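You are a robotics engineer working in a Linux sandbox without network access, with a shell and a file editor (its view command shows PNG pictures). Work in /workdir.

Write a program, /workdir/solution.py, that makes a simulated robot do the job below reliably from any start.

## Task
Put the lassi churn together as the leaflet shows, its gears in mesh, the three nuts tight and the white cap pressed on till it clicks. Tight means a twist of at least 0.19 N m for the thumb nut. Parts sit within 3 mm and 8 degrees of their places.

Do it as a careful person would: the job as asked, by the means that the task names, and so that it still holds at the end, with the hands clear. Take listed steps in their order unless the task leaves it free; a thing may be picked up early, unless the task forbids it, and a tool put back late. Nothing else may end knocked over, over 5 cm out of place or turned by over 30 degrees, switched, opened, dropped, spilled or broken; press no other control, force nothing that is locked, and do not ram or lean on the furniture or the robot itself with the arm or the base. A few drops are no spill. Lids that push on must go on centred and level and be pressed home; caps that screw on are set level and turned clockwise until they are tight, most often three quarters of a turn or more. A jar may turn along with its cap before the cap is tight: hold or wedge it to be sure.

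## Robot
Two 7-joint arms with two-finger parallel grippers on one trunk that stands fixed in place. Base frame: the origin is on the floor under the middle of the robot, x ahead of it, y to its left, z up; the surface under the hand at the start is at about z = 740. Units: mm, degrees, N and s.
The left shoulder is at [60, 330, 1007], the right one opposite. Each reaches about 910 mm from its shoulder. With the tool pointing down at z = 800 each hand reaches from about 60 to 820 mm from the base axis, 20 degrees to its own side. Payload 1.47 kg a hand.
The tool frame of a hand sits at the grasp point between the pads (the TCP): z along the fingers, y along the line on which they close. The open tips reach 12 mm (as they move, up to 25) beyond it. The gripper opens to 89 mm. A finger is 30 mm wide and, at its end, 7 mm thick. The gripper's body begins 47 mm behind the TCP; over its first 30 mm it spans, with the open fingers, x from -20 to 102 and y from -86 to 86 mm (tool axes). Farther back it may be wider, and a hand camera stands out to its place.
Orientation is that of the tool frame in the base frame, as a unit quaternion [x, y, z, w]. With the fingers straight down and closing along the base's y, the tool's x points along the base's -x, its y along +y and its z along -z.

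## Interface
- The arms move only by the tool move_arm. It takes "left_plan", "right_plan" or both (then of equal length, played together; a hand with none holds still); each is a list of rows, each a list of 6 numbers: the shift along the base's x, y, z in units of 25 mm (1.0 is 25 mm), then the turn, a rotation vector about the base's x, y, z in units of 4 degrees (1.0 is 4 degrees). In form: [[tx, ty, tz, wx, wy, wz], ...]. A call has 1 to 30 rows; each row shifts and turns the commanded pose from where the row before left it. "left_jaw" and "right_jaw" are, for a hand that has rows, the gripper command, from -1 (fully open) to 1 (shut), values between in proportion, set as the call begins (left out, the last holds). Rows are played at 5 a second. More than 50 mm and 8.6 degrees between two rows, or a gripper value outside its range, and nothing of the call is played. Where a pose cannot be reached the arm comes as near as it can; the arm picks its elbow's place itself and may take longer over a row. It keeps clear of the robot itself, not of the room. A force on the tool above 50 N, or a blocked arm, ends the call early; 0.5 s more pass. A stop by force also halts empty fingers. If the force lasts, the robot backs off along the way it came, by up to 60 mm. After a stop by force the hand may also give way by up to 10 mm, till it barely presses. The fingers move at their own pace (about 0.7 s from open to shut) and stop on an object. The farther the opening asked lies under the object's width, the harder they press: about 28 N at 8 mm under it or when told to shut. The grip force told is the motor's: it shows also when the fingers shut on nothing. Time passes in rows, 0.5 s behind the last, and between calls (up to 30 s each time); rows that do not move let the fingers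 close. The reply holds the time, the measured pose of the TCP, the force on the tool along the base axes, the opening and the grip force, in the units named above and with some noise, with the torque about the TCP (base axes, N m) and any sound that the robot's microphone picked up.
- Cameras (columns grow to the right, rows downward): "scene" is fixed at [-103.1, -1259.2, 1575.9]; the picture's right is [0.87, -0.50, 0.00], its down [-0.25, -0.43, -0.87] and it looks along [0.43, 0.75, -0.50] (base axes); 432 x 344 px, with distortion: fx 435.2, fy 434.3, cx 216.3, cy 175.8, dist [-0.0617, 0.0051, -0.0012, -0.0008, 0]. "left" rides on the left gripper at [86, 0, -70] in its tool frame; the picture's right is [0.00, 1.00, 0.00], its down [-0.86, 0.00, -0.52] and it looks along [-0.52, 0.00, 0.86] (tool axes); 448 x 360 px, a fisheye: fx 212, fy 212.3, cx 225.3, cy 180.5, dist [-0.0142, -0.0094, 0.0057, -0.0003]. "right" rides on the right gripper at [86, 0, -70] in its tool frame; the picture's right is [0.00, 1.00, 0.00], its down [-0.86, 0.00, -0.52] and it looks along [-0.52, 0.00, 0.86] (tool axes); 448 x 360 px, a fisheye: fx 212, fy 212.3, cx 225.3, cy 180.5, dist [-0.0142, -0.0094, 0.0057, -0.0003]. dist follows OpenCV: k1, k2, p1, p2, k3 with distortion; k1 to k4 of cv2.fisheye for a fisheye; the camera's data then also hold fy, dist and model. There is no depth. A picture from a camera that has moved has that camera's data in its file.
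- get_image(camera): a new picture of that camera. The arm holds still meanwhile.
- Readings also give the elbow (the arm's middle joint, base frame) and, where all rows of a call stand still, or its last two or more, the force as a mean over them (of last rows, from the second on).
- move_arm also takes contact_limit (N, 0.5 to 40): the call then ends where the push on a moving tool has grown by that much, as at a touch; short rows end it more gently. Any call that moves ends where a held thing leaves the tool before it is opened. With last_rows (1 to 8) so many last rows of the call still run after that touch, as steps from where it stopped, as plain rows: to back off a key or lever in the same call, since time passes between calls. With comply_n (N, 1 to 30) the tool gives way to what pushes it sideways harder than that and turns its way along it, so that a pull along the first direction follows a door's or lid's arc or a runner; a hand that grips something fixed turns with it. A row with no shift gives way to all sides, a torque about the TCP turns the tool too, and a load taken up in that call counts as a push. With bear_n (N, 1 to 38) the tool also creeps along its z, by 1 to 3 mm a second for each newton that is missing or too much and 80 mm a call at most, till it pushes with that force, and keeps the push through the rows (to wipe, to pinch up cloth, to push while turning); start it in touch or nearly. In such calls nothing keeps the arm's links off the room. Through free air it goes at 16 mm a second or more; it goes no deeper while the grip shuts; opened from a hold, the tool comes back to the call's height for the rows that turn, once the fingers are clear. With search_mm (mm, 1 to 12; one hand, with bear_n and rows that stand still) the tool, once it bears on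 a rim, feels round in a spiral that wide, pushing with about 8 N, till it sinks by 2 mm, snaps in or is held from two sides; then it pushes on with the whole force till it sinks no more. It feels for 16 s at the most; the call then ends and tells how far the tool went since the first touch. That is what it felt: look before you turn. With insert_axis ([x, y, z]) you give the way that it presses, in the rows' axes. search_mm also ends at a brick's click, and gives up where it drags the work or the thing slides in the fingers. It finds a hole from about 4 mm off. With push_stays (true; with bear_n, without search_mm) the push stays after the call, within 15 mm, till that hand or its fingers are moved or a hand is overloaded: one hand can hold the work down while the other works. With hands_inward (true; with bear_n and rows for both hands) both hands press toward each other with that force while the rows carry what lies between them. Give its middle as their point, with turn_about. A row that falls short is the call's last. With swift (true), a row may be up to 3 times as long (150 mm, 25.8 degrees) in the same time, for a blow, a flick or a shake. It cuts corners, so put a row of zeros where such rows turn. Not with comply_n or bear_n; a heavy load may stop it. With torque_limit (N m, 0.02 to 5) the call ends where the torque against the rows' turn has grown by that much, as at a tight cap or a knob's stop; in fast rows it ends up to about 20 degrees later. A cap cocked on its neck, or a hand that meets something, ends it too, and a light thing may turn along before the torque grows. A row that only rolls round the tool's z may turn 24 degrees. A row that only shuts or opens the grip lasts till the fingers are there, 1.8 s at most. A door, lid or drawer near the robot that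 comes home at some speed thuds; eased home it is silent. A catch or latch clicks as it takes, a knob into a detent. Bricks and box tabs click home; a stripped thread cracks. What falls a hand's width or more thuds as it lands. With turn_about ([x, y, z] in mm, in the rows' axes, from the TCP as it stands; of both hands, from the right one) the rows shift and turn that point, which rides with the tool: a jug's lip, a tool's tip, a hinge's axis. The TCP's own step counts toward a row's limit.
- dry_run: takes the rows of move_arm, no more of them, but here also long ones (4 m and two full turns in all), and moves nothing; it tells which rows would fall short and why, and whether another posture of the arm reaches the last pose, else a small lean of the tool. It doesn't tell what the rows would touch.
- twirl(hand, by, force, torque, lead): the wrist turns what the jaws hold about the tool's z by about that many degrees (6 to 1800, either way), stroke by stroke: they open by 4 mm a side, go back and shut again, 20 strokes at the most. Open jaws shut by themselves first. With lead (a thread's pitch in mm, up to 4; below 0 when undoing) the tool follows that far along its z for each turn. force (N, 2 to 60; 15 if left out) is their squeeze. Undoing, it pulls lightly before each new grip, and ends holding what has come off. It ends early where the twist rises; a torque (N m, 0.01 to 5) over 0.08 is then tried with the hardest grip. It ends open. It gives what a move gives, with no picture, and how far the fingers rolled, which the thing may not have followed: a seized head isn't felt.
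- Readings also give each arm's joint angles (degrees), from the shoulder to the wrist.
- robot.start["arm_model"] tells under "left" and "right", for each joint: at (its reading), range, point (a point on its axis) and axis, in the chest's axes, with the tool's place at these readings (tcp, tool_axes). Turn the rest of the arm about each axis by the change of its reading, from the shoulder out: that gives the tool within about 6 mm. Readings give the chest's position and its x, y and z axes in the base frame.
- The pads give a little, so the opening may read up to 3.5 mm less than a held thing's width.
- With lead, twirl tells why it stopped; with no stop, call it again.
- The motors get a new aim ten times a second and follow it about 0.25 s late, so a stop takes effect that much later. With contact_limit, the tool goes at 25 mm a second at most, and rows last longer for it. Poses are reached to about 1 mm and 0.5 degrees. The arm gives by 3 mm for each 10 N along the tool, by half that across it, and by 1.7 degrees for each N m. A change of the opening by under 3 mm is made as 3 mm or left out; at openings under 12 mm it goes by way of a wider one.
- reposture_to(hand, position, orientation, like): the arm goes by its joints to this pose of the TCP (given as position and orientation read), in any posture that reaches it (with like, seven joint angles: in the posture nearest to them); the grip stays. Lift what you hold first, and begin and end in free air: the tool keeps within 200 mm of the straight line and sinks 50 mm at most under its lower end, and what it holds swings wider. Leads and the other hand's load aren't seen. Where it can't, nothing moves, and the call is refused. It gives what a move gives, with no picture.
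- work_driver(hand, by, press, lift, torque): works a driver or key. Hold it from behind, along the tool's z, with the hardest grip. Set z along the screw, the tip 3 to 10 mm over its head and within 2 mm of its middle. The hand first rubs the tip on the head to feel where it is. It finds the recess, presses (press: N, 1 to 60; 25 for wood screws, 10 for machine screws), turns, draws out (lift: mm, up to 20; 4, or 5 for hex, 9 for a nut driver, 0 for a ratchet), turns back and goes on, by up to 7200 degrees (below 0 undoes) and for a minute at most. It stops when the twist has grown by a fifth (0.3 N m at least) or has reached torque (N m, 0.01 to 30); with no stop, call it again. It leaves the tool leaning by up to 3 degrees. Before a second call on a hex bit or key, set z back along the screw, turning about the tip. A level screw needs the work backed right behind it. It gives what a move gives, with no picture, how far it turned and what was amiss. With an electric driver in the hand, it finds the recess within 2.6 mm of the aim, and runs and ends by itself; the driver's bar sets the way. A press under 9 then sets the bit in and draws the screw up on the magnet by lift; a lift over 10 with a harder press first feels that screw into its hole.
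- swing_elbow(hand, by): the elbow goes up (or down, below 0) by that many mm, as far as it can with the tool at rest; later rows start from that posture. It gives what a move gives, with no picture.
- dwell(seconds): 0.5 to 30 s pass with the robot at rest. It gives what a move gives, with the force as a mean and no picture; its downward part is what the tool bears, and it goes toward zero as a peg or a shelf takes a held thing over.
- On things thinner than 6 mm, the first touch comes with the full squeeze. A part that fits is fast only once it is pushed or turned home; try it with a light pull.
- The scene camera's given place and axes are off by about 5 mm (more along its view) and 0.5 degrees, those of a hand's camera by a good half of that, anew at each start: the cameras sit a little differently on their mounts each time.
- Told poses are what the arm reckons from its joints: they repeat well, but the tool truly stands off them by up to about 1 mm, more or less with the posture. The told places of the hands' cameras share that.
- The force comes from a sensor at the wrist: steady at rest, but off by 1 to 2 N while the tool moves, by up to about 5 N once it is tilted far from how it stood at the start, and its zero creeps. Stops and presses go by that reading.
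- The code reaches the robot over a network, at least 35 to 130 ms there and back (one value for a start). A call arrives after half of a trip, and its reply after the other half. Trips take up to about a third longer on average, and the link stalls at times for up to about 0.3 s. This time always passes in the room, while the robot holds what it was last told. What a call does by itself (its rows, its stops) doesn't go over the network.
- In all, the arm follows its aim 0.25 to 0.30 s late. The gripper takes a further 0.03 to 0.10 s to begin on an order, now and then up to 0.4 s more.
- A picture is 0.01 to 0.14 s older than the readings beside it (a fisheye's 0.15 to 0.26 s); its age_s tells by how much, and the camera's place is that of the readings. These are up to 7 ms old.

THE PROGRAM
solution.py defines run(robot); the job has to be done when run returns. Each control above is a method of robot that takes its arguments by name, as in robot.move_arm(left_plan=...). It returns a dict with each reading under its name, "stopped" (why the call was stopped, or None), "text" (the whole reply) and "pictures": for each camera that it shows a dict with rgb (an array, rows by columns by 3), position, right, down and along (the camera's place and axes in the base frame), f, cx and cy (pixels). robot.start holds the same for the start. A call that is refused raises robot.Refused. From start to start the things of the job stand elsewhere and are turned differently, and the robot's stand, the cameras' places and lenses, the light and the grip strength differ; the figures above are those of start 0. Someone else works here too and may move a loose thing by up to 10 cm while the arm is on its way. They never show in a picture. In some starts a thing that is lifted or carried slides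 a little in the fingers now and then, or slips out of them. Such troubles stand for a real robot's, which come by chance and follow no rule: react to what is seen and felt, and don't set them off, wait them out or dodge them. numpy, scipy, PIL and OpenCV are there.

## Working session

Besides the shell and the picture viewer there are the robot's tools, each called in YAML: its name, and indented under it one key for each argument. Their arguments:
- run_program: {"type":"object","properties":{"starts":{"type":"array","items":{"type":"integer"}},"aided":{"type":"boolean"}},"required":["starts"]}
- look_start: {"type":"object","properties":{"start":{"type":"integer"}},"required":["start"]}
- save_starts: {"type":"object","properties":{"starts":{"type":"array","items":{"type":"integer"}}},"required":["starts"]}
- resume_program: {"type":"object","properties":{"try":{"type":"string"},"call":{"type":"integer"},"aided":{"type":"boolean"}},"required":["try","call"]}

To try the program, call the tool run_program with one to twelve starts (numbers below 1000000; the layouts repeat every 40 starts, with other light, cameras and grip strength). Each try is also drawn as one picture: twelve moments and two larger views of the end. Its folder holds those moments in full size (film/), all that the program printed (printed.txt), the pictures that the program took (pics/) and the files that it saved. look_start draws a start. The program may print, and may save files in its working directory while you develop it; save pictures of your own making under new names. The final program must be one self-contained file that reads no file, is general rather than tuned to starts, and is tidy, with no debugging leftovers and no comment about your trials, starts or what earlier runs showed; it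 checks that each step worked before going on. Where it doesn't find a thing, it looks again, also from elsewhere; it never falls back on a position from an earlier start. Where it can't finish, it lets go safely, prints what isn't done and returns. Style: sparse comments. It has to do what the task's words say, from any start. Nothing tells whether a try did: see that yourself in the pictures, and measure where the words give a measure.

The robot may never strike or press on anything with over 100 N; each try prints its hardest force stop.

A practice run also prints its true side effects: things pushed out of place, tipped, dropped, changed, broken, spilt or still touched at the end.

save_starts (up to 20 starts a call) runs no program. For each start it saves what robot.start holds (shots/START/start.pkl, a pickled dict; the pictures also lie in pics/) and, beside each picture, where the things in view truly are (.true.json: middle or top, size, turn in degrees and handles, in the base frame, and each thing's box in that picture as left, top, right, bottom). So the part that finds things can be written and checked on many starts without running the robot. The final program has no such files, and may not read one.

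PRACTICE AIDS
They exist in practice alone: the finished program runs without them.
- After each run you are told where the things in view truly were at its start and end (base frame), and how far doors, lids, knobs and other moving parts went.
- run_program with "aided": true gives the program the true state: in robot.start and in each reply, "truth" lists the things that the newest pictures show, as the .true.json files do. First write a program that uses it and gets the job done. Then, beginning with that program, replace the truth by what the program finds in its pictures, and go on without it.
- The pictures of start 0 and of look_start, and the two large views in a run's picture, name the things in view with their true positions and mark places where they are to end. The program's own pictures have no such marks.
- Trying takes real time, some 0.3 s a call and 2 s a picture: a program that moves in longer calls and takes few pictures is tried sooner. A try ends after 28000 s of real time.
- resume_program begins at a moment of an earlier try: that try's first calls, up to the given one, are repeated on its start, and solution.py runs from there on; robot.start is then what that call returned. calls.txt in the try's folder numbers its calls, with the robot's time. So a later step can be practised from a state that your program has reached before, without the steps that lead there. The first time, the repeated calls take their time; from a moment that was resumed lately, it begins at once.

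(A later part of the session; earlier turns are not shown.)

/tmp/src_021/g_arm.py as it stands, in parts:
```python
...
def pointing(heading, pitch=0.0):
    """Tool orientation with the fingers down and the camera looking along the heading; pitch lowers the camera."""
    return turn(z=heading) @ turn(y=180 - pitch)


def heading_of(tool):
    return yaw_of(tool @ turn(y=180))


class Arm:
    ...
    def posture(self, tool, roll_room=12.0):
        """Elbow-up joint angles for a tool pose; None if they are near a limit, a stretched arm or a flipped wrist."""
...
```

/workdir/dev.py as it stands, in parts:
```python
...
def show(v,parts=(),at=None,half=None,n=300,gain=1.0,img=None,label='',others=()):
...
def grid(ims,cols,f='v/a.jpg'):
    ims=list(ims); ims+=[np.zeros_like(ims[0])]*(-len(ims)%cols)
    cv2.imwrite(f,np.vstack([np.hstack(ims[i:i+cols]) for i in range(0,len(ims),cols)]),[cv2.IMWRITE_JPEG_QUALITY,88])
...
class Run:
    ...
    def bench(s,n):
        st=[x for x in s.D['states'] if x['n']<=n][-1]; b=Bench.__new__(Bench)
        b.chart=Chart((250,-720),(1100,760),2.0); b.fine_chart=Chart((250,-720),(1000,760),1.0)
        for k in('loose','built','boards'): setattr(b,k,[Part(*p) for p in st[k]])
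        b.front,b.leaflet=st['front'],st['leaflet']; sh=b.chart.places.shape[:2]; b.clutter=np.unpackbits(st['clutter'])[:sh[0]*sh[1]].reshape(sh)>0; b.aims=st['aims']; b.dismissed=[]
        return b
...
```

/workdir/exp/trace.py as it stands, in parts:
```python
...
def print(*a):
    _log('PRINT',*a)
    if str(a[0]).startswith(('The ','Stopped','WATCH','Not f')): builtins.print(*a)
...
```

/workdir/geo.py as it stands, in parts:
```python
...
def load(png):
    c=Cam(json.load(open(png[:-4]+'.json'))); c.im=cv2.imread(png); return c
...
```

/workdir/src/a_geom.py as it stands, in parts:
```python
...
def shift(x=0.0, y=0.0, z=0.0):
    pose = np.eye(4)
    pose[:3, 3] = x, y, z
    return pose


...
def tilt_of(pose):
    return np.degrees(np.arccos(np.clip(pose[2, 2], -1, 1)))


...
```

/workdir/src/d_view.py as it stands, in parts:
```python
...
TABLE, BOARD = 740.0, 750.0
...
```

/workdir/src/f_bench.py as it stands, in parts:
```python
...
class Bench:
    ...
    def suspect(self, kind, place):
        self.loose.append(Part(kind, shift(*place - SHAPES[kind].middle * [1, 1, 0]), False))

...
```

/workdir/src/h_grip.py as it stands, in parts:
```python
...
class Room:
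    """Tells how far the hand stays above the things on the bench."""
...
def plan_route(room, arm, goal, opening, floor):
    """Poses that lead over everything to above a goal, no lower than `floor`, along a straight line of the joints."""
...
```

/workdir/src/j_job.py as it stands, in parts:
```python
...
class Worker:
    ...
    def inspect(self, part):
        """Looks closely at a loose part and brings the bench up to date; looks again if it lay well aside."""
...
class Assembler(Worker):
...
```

```bash
cd /workdir; ls -la runs/022_start10; awk '$1>=84 && $1<=101' runs/022_start7/trace.txt | cut -c1-260; echo; awk '$1>=176 && $1<=450' runs/022_start25/trace.txt | grep -vE "find_plate|locate" | cut -c1-170
```

```text
total 144
drwxr-xr-x  4 agent agent   4096 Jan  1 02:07 .
drwxr-xr-x 57 agent agent   4096 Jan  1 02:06 ..
drwxr-xr-x  2 agent agent   4096 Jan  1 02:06 .link
drwxr-xr-x  2 agent agent   4096 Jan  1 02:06 pics
-rw-r--r--  1 agent agent      0 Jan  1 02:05 printed.txt
-rw-r--r--  1 agent agent 123442 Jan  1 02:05 solution.py
-rw-r--r--  1 agent agent     70 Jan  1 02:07 trace.txt
  84   134    refit => shaft [80, 84] d[ 0.5  1.1  0.5  0.2 -0.3  0.3] s0.57 ERR[ 1.   0.4 -0.7] y0.8 T0
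  84   134    refit => shaft [80, 84] d[  0.3   1.    0.4   0.1  -0.2 -27.7] s0.56 ERR[ 0.9  0.3 -0.7] y2.8 T0
  84   134    refit => shaft [80, 84] d[ 0.5  1.1  0.5  0.1 -0.4 29.7] s0.57 ERR[ 1.   0.4 -0.7] y0.2 T0
  84   134   locate => shaft real 747
  84   134   take right shaft [ 660.7 -119.8  854.1] h89 t0 skew -0 hold [ -0.   -0.  102.8] h90 t0 w8 o24
  88   140    refit => shaft [88] d[ 0.2 -0.1 -0.   0.  -0.   0.8] s0.60 ERR[ 1.1  0.2 -0.7] y-0.4 T0
  90   144    lower => -0.4 at [ 660.5 -120.3  853.7] h90 t0 F[-0.2 -0.1  0.1]
  91   146   take => w8.0 F[-0.1 -0.2  0.3] grip 27.5
  93   147   refit => HELD shaft [93] d[ 0.2  0.2  0.   0.  -0.  -1.3] s0.59 ERR[ 0.7 -0.1 -0.7] y1.2 T0
  95   150   LET GO ON PURPOSE shaft 150
  96   152     > move_arm {'right_jaw': 0.550561797752809} heard: thud
  97   154   PRINT shaft: the shaft slipped out of the fingers
  99   160   PRINT shaft: the right arm was held up on its way
 100   161   PRINT shaft: the right arm was held up on its way
 101   163   PRINT shaft: the right arm was held up on its way

 176   288   refit => HELD sleeve [176] d[ 0.2  0.5 -0.   0.   0.   0. ] s0.55 ERR[0.1 0.1 0. ] y-0.0 T0
 180   296   LET GO ON PURPOSE sleeve 45
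 181   298     > move_arm {'right_jaw': 0.251685393258427} heard: thud
 182   300   PRINT sleeve: the sleeve slipped out of the fingers
 190   310    scan => sleeve [186, 190] [0. 0. 0.] y0.0 t0.0 s0.00 ERR[-603.   47. -745.] y-0.0 T0
 196   317    recognise => sleeve [193, 196] [ 476.2 -143.3  748. ] y-13.1 t83.1 s0.76 ERR[-134.7  -97.4   -4. ] y0.0 T0
 196   317    recognise => cap [193, 196] [ 476.7 -145.2  749.3] y12.2 t86.9 s0.83
 206   341    recognise => sleeve [203, 206] [444.4  53.9 709.4] y-171.5 t87.6 s0.53 ERR[-166.6  101.1  -43.3] y-0.0 T0
 206   341    recognise => cap [203, 206] [437.3  62.8 755.5] y-163.2 t180.0 s0.53
 217   368    scan => sleeve [213, 217] [0. 0. 0.] y0.0 t0.0 s0.00 ERR[-603.   47. -745.] y-0.0 T0
 224   378    recognise => sleeve [220, 224] [ 580.1 -119.6  741.7] y-18.1 t55.0 s0.31 ERR[-22.8 -66.   -6.7] y0.0 T0
 224   378    recognise => cap [220, 224] [ 582.  -120.1  743.1] y-5.2 t55.1 s0.34
 224   378    recognise => nut [220, 224] [ 547.  -122.2  746. ] y2.4 t52.1 s1.30 ERR[ 0.1  0.3 -0.7] y0.0 T52
 230   391    recognise => sleeve [227, 230] [ 431.5 -258.4  740. ] y-0.4 t0.0 s0.47 ERR[-171.5 -211.4   -5. ] y0.0 T0
 230   391    recognise => cap [227, 230] [ 438.9 -257.7  756. ] y-160.3 t162.9 s0.47
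 230   391    recognise => nut [227, 230] [ 492.6 -283.6  750. ] y1.5 t0.0 s1.17 ERR[0.6 0.4 0. ] y0.0 T0
 237   407    recognise => sleeve [233, 237] [ 608.  -103.7  747.5] y-12.5 t48.2 s0.51 ERR[  3.5 -50.9  -0.2] y-0.0 T0
 237   407    recognise => cap [233, 237] [607.4 -97.7 755.5] y-65.5 t180.0 s0.51
 276   471    survey => [('star', [774.0, -362.0]), ('small gear', [678.0, -170.0]), ('middle gear', [540.0, -202.0]), ('large gear', [670.0, -320.0]), ('spacer', [688.0,
 282   495    recognise => sleeve [279, 282] [ 462.  -148.1  744.7] y-2.1 t85.2 s0.73 ERR[-133.1 -100.4   -7.7] y0.0 T0
 282   495    recognise => cap [279, 282] [ 475.  -146.2  748.3] y-18.0 t79.3 s0.79
 291   515    recognise => sleeve [288, 291] [ 882.2 -492.3  746.1] y-12.8 t21.9 s0.51 ERR[ 281.  -443.     0.5] y0.0 T0
 291   515    recognise => cap [288, 291] [ 893.1 -476.7  750.8] y22.1 t113.0 s0.56
 300   531    scan => sleeve [296, 300] [0. 0. 0.] y0.0 t0.0 s0.00 ERR[-603.   47. -745.] y-0.0 T0
 331   603    survey => [('star', [774.0, -362.0]), ('small gear', [678.0, -170.0]), ('middle gear', [540.0, -202.0]), ('large gear', [670.0, -320.0]), ('spacer', [688.0,
 338   626    recognise => sleeve [335, 338] [ 473.1 -138.8  748.1] y-1.0 t88.9 s0.83 ERR[-130.4  -99.8   -4.7] y0.0 T0
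 338   626    recognise => cap [335, 338] [ 469.4 -146.6  740. ] y-3.0 t0.0 s0.81
 338   626   take right sleeve [ 464.2 -145.8  769.5] h-4 t7 skew -0 hold [-7.4 21.6  8. ] h-10 t90 w16 o32
 342   634    refit => sleeve [342] d[-0.4 -0.5  0.  -0.   0.  -0.3] s0.47 ov0.48 ERR[-130.9 -100.3   -4.7] y0.0 T0
 344   637    lower => -0.1 at [ 463.9 -146.9  769.4] h-4 t7 F[ 0.6  0.  -0.6]
 345   638   take => w17.8 F[ 0.7 -0.4 -0.2] grip 27.9
 347   640   refit => HELD sleeve [347] d[ 0.2 -0.5 -0.   0.  -0.  -0. ] s0.63 ERR[-131.1 -100.5   -4.7] y-0.0 T0
 348   641   set_down [ 510.  -388.   760.8] y19.0 t88.9 tool [ 504.  -397.6  782.2] h16 t7
 353   659    lower => -0.3 at [ 503.9 -397.7  781.9] h16 t7 F[ 0.7 -0.5 -0.4]
 362   670    recognise => sleeve [359, 362] [ 501.7 -402.2  757.4] y4.4 t82.0 s0.76 ERR[ -93.7 -352.9    5.5] y0.0 T0
 362   670    recognise => cap [359, 362] [ 503.6 -399.5  759.7] y-108.0 t104.5 s0.83
 370   686    recognise => sleeve [367, 370] [ 819.5 -213.7  752.1] y-3.9 t54.6 s0.67 ERR[ 223.  -167.2    3.7] y-0.0 T0
 370   686    recognise => cap [367, 370] [ 818.2 -215.5  755.5] y-160.6 t180.0 s0.60
 370   686   PRINT sleeve: there is no way to take the sleeve
 376   700    recognise => sleeve [373, 376] [ 824.  -215.2  760.5] y-1.4 t69.1 s0.66 ERR[ 228.4 -168.4   10.3] y-0.0 T0
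 376   700    recognise => cap [373, 376] [ 827.  -215.6  757.1] y-4.7 t63.0 s0.56
 376   700   PRINT sleeve: there is no way to take the sleeve
 382   720    recognise => sleeve [379, 382] [ 829.6 -213.3  750.1] y4.8 t58.9 s0.66 ERR[ 233.5 -166.7    1.2] y-0.0 T0
 382   720    recognise => cap [379, 382] [ 834.3 -215.8  755.5] y-35.9 t180.0 s0.60
 382   720   PRINT sleeve: there is no way to take the sleeve
 388   734    recognise => sleeve [385, 388] [ 840.7 -222.5  756.2] y38.4 t82.0 s0.59 ERR[ 235.6 -167.8    4.3] y-0.0 T0
 388   734    recognise => cap [385, 388] [ 834.  -215.8  755.5] y66.0 t180.0 s0.59
 397   750    scan => sleeve [393, 397] [0. 0. 0.] y0.0 t0.0 s0.00 ERR[-603.   47. -745.] y-0.0 T0
 405   765    recognise => sleeve [402, 405] [ 605.1 -128.6  691.7] y-7.4 t55.0 s0.43 ERR[  1.5 -88.2 -56.8] y0.0 T0
 405   765    recognise => cap [402, 405] [ 603.  -144.4  698.2] y-14.5 t111.7 s0.43
 411   776    recognise => sleeve [408, 411] [508.3 -14.2 740. ] y0.0 t0.0 s-0.02 ERR[-94.7  32.8  -5. ] y0.0 T0
 411   776    recognise => cap [408, 411] [508.4 -12.8 740. ] y0.1 t0.0 s0.01
 417   786    recognise => sleeve [414, 417] [439.2 -45.1 754.3] y-8.2 t73.3 s0.51 ERR[-162.8    9.5    3.6] y0.0 T0
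 417   786    recognise => cap [414, 417] [438.9 -40.7 758.4] y29.7 t154.5 s0.51
 423   795    recognise => sleeve [420, 423] [ 438.  -107.1  742.9] y15.9 t22.0 s0.53 ERR[-166.4  -57.4   -2.7] y-0.0 T0
 423   795    recognise => cap [420, 423] [ 441.  -106.2  740. ] y0.5 t0.0 s0.51
 429   805    recognise => sleeve [426, 429] [ 436.5 -167.9  740. ] y-0.3 t0.0 s0.50 ERR[-166.4 -120.9   -5. ] y-0.0 T0
 429   805    recognise => cap [426, 429] [ 437.6 -171.3  740. ] y-1.2 t0.0 s0.49
 429   805    recognise => sleeve [426, 429] [ 436.9 -219.6  740. ] y-1.1 t0.0 s0.46 ERR[-166.1 -172.6   -5. ] y-0.0 T0
 429   805    recognise => cap [426, 429] [ 438.5 -219.5  740. ] y-0.2 t0.0 s0.47
```

```bash
cd /workdir && sed -n 95,104p runs/022_start7/calls.txt; tail -4 runs/022_start7/trace.txt | cut -c1-200; grep -B3 -A1 "held up" runs/021_start64/trace.txt | cut -c1-200 | head; python - <<'E'
from dev import *
class Rb:
    start=pickle.load(open('shots/7/start.pkl','rb')); Refused=ValueError
R=Run('22:7'); J=Assembler(Rb()); J.bench=B=R.bench(90); B.loose=[p for p in B.loose if p.kind!='shaft']
A=J.right; A.aim=shift(649,-96,958)@pointing(90); A.opening=0
def tr(arm,tool,o=None):
    print(tool[:3,3],heading_of(tool),180-tilt_of(tool),arm.posture(tool)); 
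    for p in plan_route(Room(B),arm,tool,89,TABLE): print('  ',p[:3,3],round(heading_of(p)),arm.posture(p,1))
    raise SystemExit
J.travel=tr; B.suspect('shaft',np.array([649,-96,750.])); print(A.limits.tolist())
try: J.inspect(B.loose[-1])
except SystemExit: pass
R=Run('22:25'); ims=[]
for n,p in [(186,(603,-47,753)),(190,(603,-47,753)),(213,(603,-47,753)),(217,(603,-47,753)),(193,(472,-145,748)),(196,(472,-145,748)),(279,(472,-145,748)),(335,(472,-145,748)),(338,(472,-145,748)),(359,(503,-398,758)),(367,(820,-215,750)),(370,(820,-215,750))]:
    ims.append(show(R[n],(),p,30,220,label=n))
grid(ims,6)
E
```

```text
95 150.5 s move_arm
96 152.3 s move_arm
97 154.1 s move_arm
98 157.4 s move_arm
99 159.9 s move_arm
100 161.4 s move_arm
101 162.9 s move_arm
102 164.5 s move_arm
103 166.0 s move_arm
104 167.6 s move_arm
 113   182   PRINT shaft: the right arm was held up on its way
 113   182  PRINT Stopped: the shaft could not be fitted
 115   189  PRINT Not fitted: shaft, star, sleeve, star.
 115   189  END real 822
 326   605    refit => shaft [322, 326] d[ -2.1   0.8  -0.1   1.    0.2 -15.8] s0.19 ERR[ 39.9 -71.9  52.8] y-27.9 T94
 326   605    refit => shaft [322, 326] d[-0.5 -3.2  0.1 -0.1  0.2 -9.7] s0.17 ERR[ 41.6 -75.1  53. ] y8.2 T94
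 326   605    refit => shaft [322, 326] d[-1.9 -0.2 -0.2 -0.4 -0.8  8. ] s0.19 ERR[ 39.3 -71.8  52.7] y-34.1 T94
 329   616   PRINT shaft: the left arm was held up on its way
 329   616  PRINT Stopped: the shaft could not be fitted. Not fitted: shaft, star, sleeve, star, deck, small gear, middle gear, large gear, spacer, spacer, spacer, cover, nut, nut, nut, crank, cap.
[[-175.0, 175.0], [-116.0, 118.0], [-175.0, 175.0], [-3.0, 181.0], [-175.0, 175.0], [-95.0, 178.0], [-175.0, 175.0]]
[638.39 -85.39 854.  ] 135.0 0.0 [22.9  36.88  0.   83.99  0.   59.13 67.93]
   [649. -96. 958.] 90 [ 21.64  33.83   0.    71.63   0.    74.54 111.67]
   [649.   -94.34 946.29] 95 [ 21.78  34.17   0.    73.01   0.    72.83 106.81]
   [648.7  -92.79 934.6 ] 100 [ 21.92  34.43   0.    74.55   0.    71.02 101.95]
   [648.1  -91.37 922.93] 105 [22.06 34.79  0.   75.87  0.   69.34 97.09]
   [647.2  -90.06 911.3 ] 110 [22.2  35.14  0.   77.21  0.   67.65 92.23]
   [646.01 -88.88 899.72] 115 [22.34 35.49  0.   78.56  0.   65.95 87.37]
   [644.52 -87.83 888.19] 120 [22.48 35.84  0.   79.91  0.   64.25 82.51]
   [642.75 -86.9  876.72] 125 [22.62 36.18  0.   81.28  0.   62.54 77.65]
   [640.68 -86.1  865.33] 130 [22.76 36.53  0.   82.64  0.   60.83 72.79]
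   [638.39 -85.39 854.  ] 135 [22.9  36.88  0.   83.99  0.   59.13 67.93]
```

View /workdir/v/a.jpg

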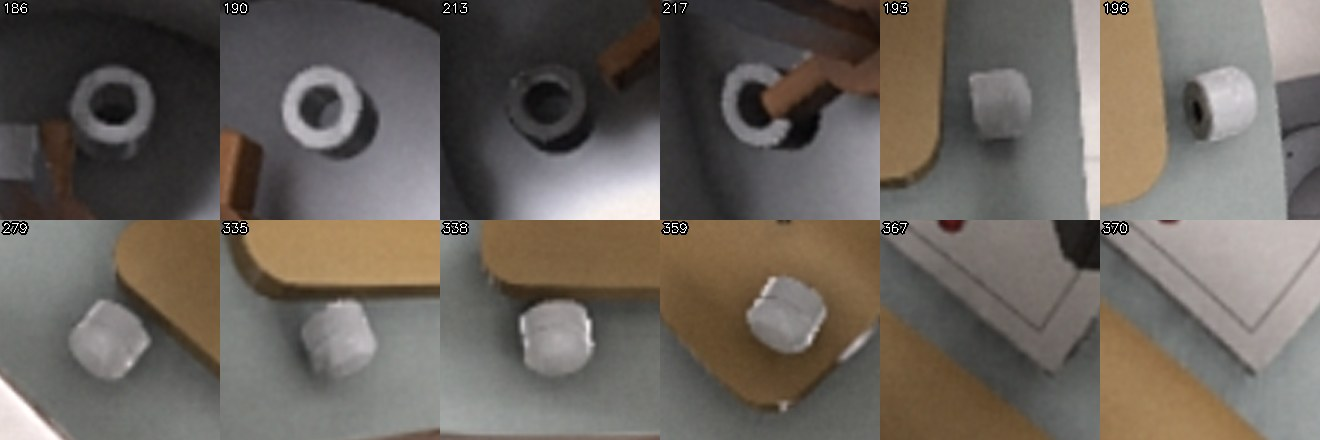

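```bash
cd /workdir && ls && wc -l src/*.py && cat src/a_geom.py src/b_shape.py src/c_parts.py
```

```text
__pycache__
both.sh
build.sh
cad1.pkl
cad1.py
cad2.pkl
cad2.py
cad3.pkl
cad3.py
cadfit.py
cases.py
dev.py
ed.py
exp
geo.py
leaf.py
mkdrop.py
old_calibrate.py
pics
plotD.py
reach.py
runs
shots
solution.py
src
start0
stats.py
t1.py
t_bench.py
t_crank.py
t_drop.py
t_find.py
t_plan.py
t_rec.py
t_scan.py
t_white.py
tr.sh
up.py
v
   106 src/a_geom.py
   138 src/b_shape.py
    25 src/base0.py
    50 src/base1.py
    67 src/c_parts.py
   302 src/d_view.py
   283 src/e_find.py
   281 src/f_bench.py
   152 src/g_arm.py
   224 src/h_grip.py
   642 src/j_job.py
  2270 total
"""Assembles the lassi churn: shaft, whisk, deck, gears, spacers, cover, nuts, crank and cap.

Poses are 4 x 4 matrices in the base frame; lengths are in mm and angles in degrees.
"""
import contextlib
import copy
import functools
import itertools

import cv2
import numpy as np
from scipy import ndimage
from scipy.spatial import ConvexHull
from scipy.spatial.transform import Rotation

UP = np.array([0.0, 0.0, 1.0])


# ---------------------------------------------------------------- geometry

def unit(v):
    return v / (np.linalg.norm(v, axis=-1, keepdims=True) + 1e-12)


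def wrap(angle, period=360.0):
    return (angle + period / 2) % period - period / 2


def polar(angle, radius=1.0):
    a = np.radians(angle)
    return np.stack([radius * np.cos(a), radius * np.sin(a), 0 * a * radius], axis=-1)


def bearing(v):
    return np.degrees(np.arctan2(v[1], v[0]))


def shift(x=0.0, y=0.0, z=0.0):
    pose = np.eye(4)
    pose[:3, 3] = x, y, z
    return pose


def turn(x=0.0, y=0.0, z=0.0):
    pose = np.eye(4)
    pose[:3, :3] = cv2.Rodrigues(np.radians([x, y, z]))[0]
    return pose


def inverse(pose):
    back = np.eye(4)
    back[:3, :3] = pose[:3, :3].T
    back[:3, 3] = -pose[:3, 3] @ pose[:3, :3]
    return back


def apply(pose, points):
    return np.asarray(points, float) @ pose[:3, :3].T + pose[:3, 3]


def apply_each(poses, points):
    return points @ poses[..., :3, :3].swapaxes(-1, -2) + poses[..., None, :3, 3]


def nudged(pose, step):
    """The pose shifted by step[:3] and turned about its own origin by step[3:]."""
    new = turn(*step[3:]) @ pose
    new[:3, 3] = pose[:3, 3] + step[:3]
    return new


def between(start, end):
    """The step that nudges start into end."""
    spin = Rotation.from_matrix(end[:3, :3] @ start[:3, :3].T).as_rotvec(degrees=True)
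    return np.r_[end[:3, 3] - start[:3, 3], spin]


def yaw_of(pose):
    return np.degrees(np.arctan2(pose[1, 0] - pose[0, 1], pose[0, 0] + pose[1, 1]))


def tilt_of(pose):
    return np.degrees(np.arccos(np.clip(pose[2, 2], -1, 1)))


def level(pose):
    return shift(*pose[:3, 3]) @ turn(z=yaw_of(pose))


def apart(a, b):
    """Level distance between two points."""
    return float(np.hypot(a[0] - b[0], a[1] - b[1]))


def box_span(origin, rays, low, high):
    """Ray parameters at which rays enter and leave a box."""
    rays = np.where(abs(rays) < 1e-9, 1e-9, rays)
    a, b = (low - origin) / rays, (high - origin) / rays
    return np.minimum(a, b).max(axis=-1), np.maximum(a, b).min(axis=-1)


def box_distance(points, low, high):
    over = np.maximum(low - points, points - high)
    return np.linalg.norm(np.maximum(over, 0), axis=-1) + np.minimum(over.max(axis=-1), 0)


# ---------------------------------------------------------------- solid models

class Prism:
    """A counter-clockwise outline drawn out from height z0 to z1."""

    def __init__(self, outline, z0, z1, bevel=0.0, plain=True):
        self.outline = np.array(outline, float)[:, :2]
        self.z0, self.z1, self.bevel = z0, z1, bevel
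        self.plain = plain  # has the part's own colour
        self.circle = None
        self.middle = np.r_[self.outline.mean(axis=0), (z0 + z1) / 2]

    def rim(self, pitch):
        """Evenly spaced points on the outline, and its direction at them."""
        sides = np.roll(self.outline, -1, axis=0) - self.outline
        ends = np.r_[0, np.cumsum(np.linalg.norm(sides, axis=1))]
        count = max(16, int(ends[-1] / pitch))
        along = (np.arange(count) + 0.5) * ends[-1] / count
        k = np.searchsorted(ends, along) - 1
        return self.outline[k] + unit(sides[k]) * (along - ends[k])[:, None], unit(sides[k])

    def corners(self):
        sides = unit(np.roll(self.outline, -1, axis=0) - self.outline)
        return self.outline[(sides * np.roll(sides, 1, axis=0)).sum(axis=1) < 0.7]


def disc(radius, z0, z1, at=(0, 0), **more):
    prism = Prism(polar(np.linspace(0, 360, int(32 + radius), endpoint=False), radius)[:, :2] + at[:2], z0, z1, **more)
    prism.circle = np.array(at[:2], float), radius
    return prism


def block(length, width, z0, z1, at=(0, 0), **more):
    return Prism(np.array([[1, 1], [-1, 1], [-1, -1], [1, -1]]) * [length / 2, width / 2] + at[:2], z0, z1, **more)


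def plate(circles, z0, z1, **more):
    points = np.vstack([polar(np.arange(0, 360, 4.0), r)[:, :2] + at[:2] for at, r in circles])
    return Prism(cv2.convexHull(points.astype(np.float32))[:, 0], z0, z1, **more)


def lifted(points, z):
    return np.c_[points, np.broadcast_to(z, len(points))]


class Shape:
    """Prisms with bores, kept as edge samples and as a map of the heights between which they are solid."""
    SKIN = 0.3

    def __init__(self, solids, bores=(), pitch=1.3, rounded=None):
        self.solids, self.bores, self.pitch = solids, bores, pitch
        self.rounded = rounded  # the height of a shoulder that shows only in silhouette
        corners = np.vstack([lifted(s.outline, z) for s in solids for z in (s.z0, s.z1)])
        self.low, self.high = corners.min(axis=0) - 1, corners.max(axis=0) + 1
        self.middle = (self.low + self.high) / 2
        self.radius = np.linalg.norm(corners - self.middle, axis=1).max()
        self.girth = np.linalg.norm((corners - self.middle)[:, :2], axis=1).max()
        self.cell = 0.15 if self.radius < 60 else 0.3
        self._map_heights()
        self._sample_edges()
        self.cloud = np.vstack([lifted(s.rim(3.0)[0], z) for s in solids
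                                for z in np.linspace(s.z0, s.z1, 2 + int((s.z1 - s.z0) / 6))])
        self.hull = self.cloud[ConvexHull(self.cloud).vertices]
        points = np.random.default_rng(0).uniform(self.low, self.high, (4000, 3))
        self.bulk = points[self.contains(points)][:300]

    def _footprint(self, prism, grow):
        size = np.ceil((self.high - self.low)[:2] / self.cell).astype(int) + 1
        mask = np.zeros(size[::-1], np.uint8)
        cv2.fillPoly(mask, [np.round((prism.outline - self.low[:2]) / self.cell * 16).astype(np.int32)], 1, shift=4)
        kernel = cv2.getStructuringElement(cv2.MORPH_ELLIPSE, (2 * round(self.SKIN / self.cell) + 1,) * 2)
        return (cv2.dilate if grow else cv2.erode)(mask, kernel).T > 0

    def _map_heights(self):
        masks = [self._footprint(s, False) for s in self.solids]
        self.floor = np.min([np.where(m, s.z0, 1e3) for m, s in zip(masks, self.solids)], axis=0)
        self.roof = np.max([np.where(m, s.z1, -1e3) for m, s in zip(masks, self.solids)], axis=0)
        for bore in self.bores:
            mask = self._footprint(bore, True)
            from_above = mask & (self.roof <= bore.z1 + 0.01)
            self.roof[from_above] = np.minimum(self.roof[from_above], bore.z0)
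            self.floor[mask & ~from_above] = bore.z1

    def contains(self, points):
        i = np.clip(((points[..., 0] - self.low[0]) / self.cell + 0.5).astype(int), 0, self.roof.shape[0] - 1)
        j = np.clip(((points[..., 1] - self.low[1]) / self.cell + 0.5).astype(int), 0, self.roof.shape[1] - 1)
        return (points[..., 2] < self.roof[i, j] - self.SKIN) & (points[..., 2] > self.floor[i, j] + self.SKIN)

    def _sample_edges(self):
        rows = []
        for prism, sense in [(s, 1) for s in self.solids] + [(b, -1) for b in self.bores]:
            rim, along = prism.rim(self.pitch)
            out = sense * along[:, ::-1] * [1, -1]
            for z, up in (prism.z0, -1), (prism.z1, 1):
                around = [self.contains(lifted(rim + side * out, z + rise)) for side in (-0.7, 0.7) for rise in (-0.6, 0.6)]
                real = np.sum(around, axis=0) % 2 == 1
                points = lifted(rim - prism.bevel * out, z - up * prism.bevel)
                rows.append(lifted(np.c_[points, lifted(along, 0)], prism.plain)[real])
            for corner in prism.corners():
                rows.append(np.array([[*corner, z, 0, 0, 1, prism.plain] for z in self._heights(prism)]).reshape(-1, 7))
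        self.fixed_edges = np.vstack(rows)

    def _heights(self, prism):
        return np.arange(prism.z0 + 1.2, prism.z1 - 1.0, self.pitch)

    def hit(self, eye, points, beyond=False):
        """Which of the sight lines to these points pass through the solid, before the point or also beyond it."""
        rays = unit(points - eye)
        near, far = box_span(eye, rays, self.low, self.high)
        near = np.maximum(near, 0)
        if not beyond:
            far = np.minimum(far, np.linalg.norm(points - eye, axis=1) - 1.0)
        result = far > near
        if result.any():
            near, far, rays = near[result], far[result], rays[result]
            steps = np.linspace(0, 1, int(np.clip((far - near).max() / 0.8, 3, 110)))
            depth = near[:, None] + (far - near)[:, None] * steps
            result[result] = self.contains(eye + rays[:, None] * depth[..., None]).any(axis=1)
        return result

    def edges(self, eye):
        """Edge points seen from eye, their directions, and the side (+1, -1) on which the part ends there, else 0."""
        rows = [self.fixed_edges]
        for prism in self.solids:
            if prism.circle and apart(eye, prism.circle[0]) > 1.05 * prism.circle[1]:
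                at, radius = prism.circle
                half = np.degrees(np.arccos(radius / apart(eye, at)))
                for side in polar(bearing(eye[:2] - at) + np.array([-half, half]), radius)[:, :2] + at:
                    rows.append(np.array([[*side, z, 0, 0, 1, prism.plain] for z in self._heights(prism)]).reshape(-1, 7))
        rows = np.vstack(rows)
        across = np.cross(unit(rows[:, :3] - eye), rows[:, 3:6])
        keep = (np.linalg.norm(across, axis=1) > 0.3) & ~self.hit(eye, rows[:, :3])
        rows, across = rows[keep], 1.2 * unit(across[keep])
        left, right = (self.hit(eye, rows[:, :3] + s * across, True) for s in (-1, 1))
        keep = (rows[:, 2] != self.rounded) | (left != right)
        return rows[keep, :3], rows[keep, 3:6], ((left * 1.0 - right) * rows[:, 6])[keep]


# ---------------------------------------------------------------- the churn

def toothed(count, height):
    pitch_radius = 1.5 * count
    flank = [(pitch_radius - 3.85, 2.0), (pitch_radius - 0.4, 2.0), (pitch_radius + 2.6, 0.72)]
    tooth = np.array([(r, -w, 0) for r, w in flank] + [(r, w, 0) for r, w in flank[::-1]])
    return Prism(np.vstack([apply(turn(z=360 * k / count), tooth) for k in range(count)]), 0, height)


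EARS = np.array([[95, 0, 0], [-95, 0, 0.0]])
STUDS = np.array([[-34, 30, 0], [60, 48, 0], [20, -52, 0.0]])
LARGE_PIN, MIDDLE_PIN, SPOUT = np.array([[51.3, 0, 0], [16.5, 28.8, 0], [-48, -28, 0.0]])
RIM = 86.0
HOLDER, KNOB = np.array([[115, 100, 1.0], [68, 0, 0]])
TEETH = {'small gear': 10, 'middle gear': 12, 'large gear': 18}
SHAPES = {
    'pot': Shape([disc(82, 0, RIM)] + [block(24, 24, 82, 86, 0.98 * at) for at in EARS]
                 + [disc(4, 86, 97, at, bevel=1) for at in EARS] + [disc(7.5, 3, 25)], [disc(78.3, 3, RIM)], pitch=2.0),
    'shaft': Shape([disc(3.5, 0, 20), disc(9, 20, 24), block(8, 8, 24, 98)]),
    'star': Shape([disc(12, 0, 14), block(58, 6.4, 1, 13), block(6.4, 58, 1, 13)], [block(8.8, 8.8, 0, 14)]),
    'sleeve': Shape([disc(11, 0, 16, bevel=0.4)], [disc(6, 0, 16, bevel=0.3)]),
    'deck': Shape([plate([((0, 0), 85)] + [(at, 11) for at in EARS], -5, 0), disc(15.2, 0, 14, SPOUT)]
                  + [disc(3.9, 0, 32, at, bevel=0.6, plain=False) for at in STUDS]
                  + [disc(3.9, 0, 13, at, bevel=0.8, plain=False) for at in (LARGE_PIN, MIDDLE_PIN)],
                  [disc(6, -5, 0), disc(11.9, -5, 14, SPOUT)] + [disc(4.3, -5, 0, at) for at in EARS], pitch=2.0),
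    'small gear': Shape([toothed(10, 9), disc(9.5, 9, 14, bevel=0.2)], [block(8.6, 8.6, 0, 14)]),
    'middle gear': Shape([toothed(12, 9), disc(9.5, 9, 14, bevel=0.2)], [disc(4.3, 0, 14)]),
    'large gear': Shape([toothed(18, 9), disc(8, 9, 30), block(8, 8, 30, 42), disc(2.9, 42, 51, bevel=0.4)]),
    'spacer': Shape([disc(8, 0, 16, bevel=0.3)], [disc(4.4, 0, 16, bevel=0.2)]),
    'cover': Shape([plate([(at - LARGE_PIN, 14) for at in STUDS] + [((0, 0), 20)], 0, 4, plain=False), disc(14, 4, 16)],
                   [disc(4.4, 0, 4, at - LARGE_PIN, plain=False) for at in STUDS] + [disc(8.5, 0, 16)], pitch=1.6),
    'nut': Shape([disc(12.1, 4, 14, bevel=0.2), disc(7.5, 0, 4)], [disc(3.7, 0, 14, bevel=0.4)]),
    'crank': Shape([disc(10.5, 0, 12), block(68, 13.5, 8, 12, KNOB / 2), disc(8.5, 8, 25, KNOB), disc(9.7, 25, 38.8, KNOB, bevel=1)],
                   [block(8.8, 8.8, 0, 12)]),
    'cap': Shape([disc(9, 0, 12), disc(7, 12, 15.5)], [disc(3.2, 0, 10)], rounded=12),
    'gear board': Shape([block(320, 290, -10, 0), disc(12, 0, 21, HOLDER), disc(5.5, 0, 8, (-45, -45))]
                        + [disc(3.5, 0, 7, at) for at in ((-45, 0), (-45, 50), (-45, 100), (-110, -100))], pitch=5),
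    'deck board': Shape([block(330, 290, -10, 0), block(24, 12, 0, 8, (-95, -115))]
                        + [block(120, 10, 0, 8, (-90, y)) for y in (35, 105)], pitch=5),
}
PAINT = {'star': 'brown', 'sleeve': 'white cream steel', 'cap': 'white cream steel', 'small gear': 'orange', 'middle gear': 'green',
         'large gear': 'blue', 'spacer': 'black', 'nut': 'brass', 'crank': 'red', 'deck': 'cream white',
         'gear board': 'wood', 'deck board': 'wood'}
# Glare and blurred rims shift some colours into a neighbouring one; from close by that counts too.
TINT = {**PAINT, 'small gear': 'orange brown', 'star': 'brown orange'}
# The least turn about its axis that leaves a part looking the same; round parts have none.
PERIOD = {'pot': 180, 'shaft': 90, 'star': 90, 'deck': 360, 'small gear': 180, 'middle gear': 30, 'large gear': 180,
          'cover': 360, 'crank': 360}
COUNT = {'star': 2, 'spacer': 3, 'nut': 3}
REVERSIBLE = 'star', 'sleeve', 'spacer'
LYING_SHAFT = 94  # its tilt when it lies on its collar and its upper end


class Part:
    def __init__(self, kind, pose, sure=True):
        self.become(kind, pose, sure)

    def become(self, kind, pose, sure=True):
        self.kind, self.pose = kind, pose
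        self.shape, self.colour = SHAPES[kind], TINT.get(kind)
        self.sure = sure  # the pose is measured, not guessed from a patch of colour

    @property
    def middle(self):
        return apply(self.pose, self.shape.middle)
```

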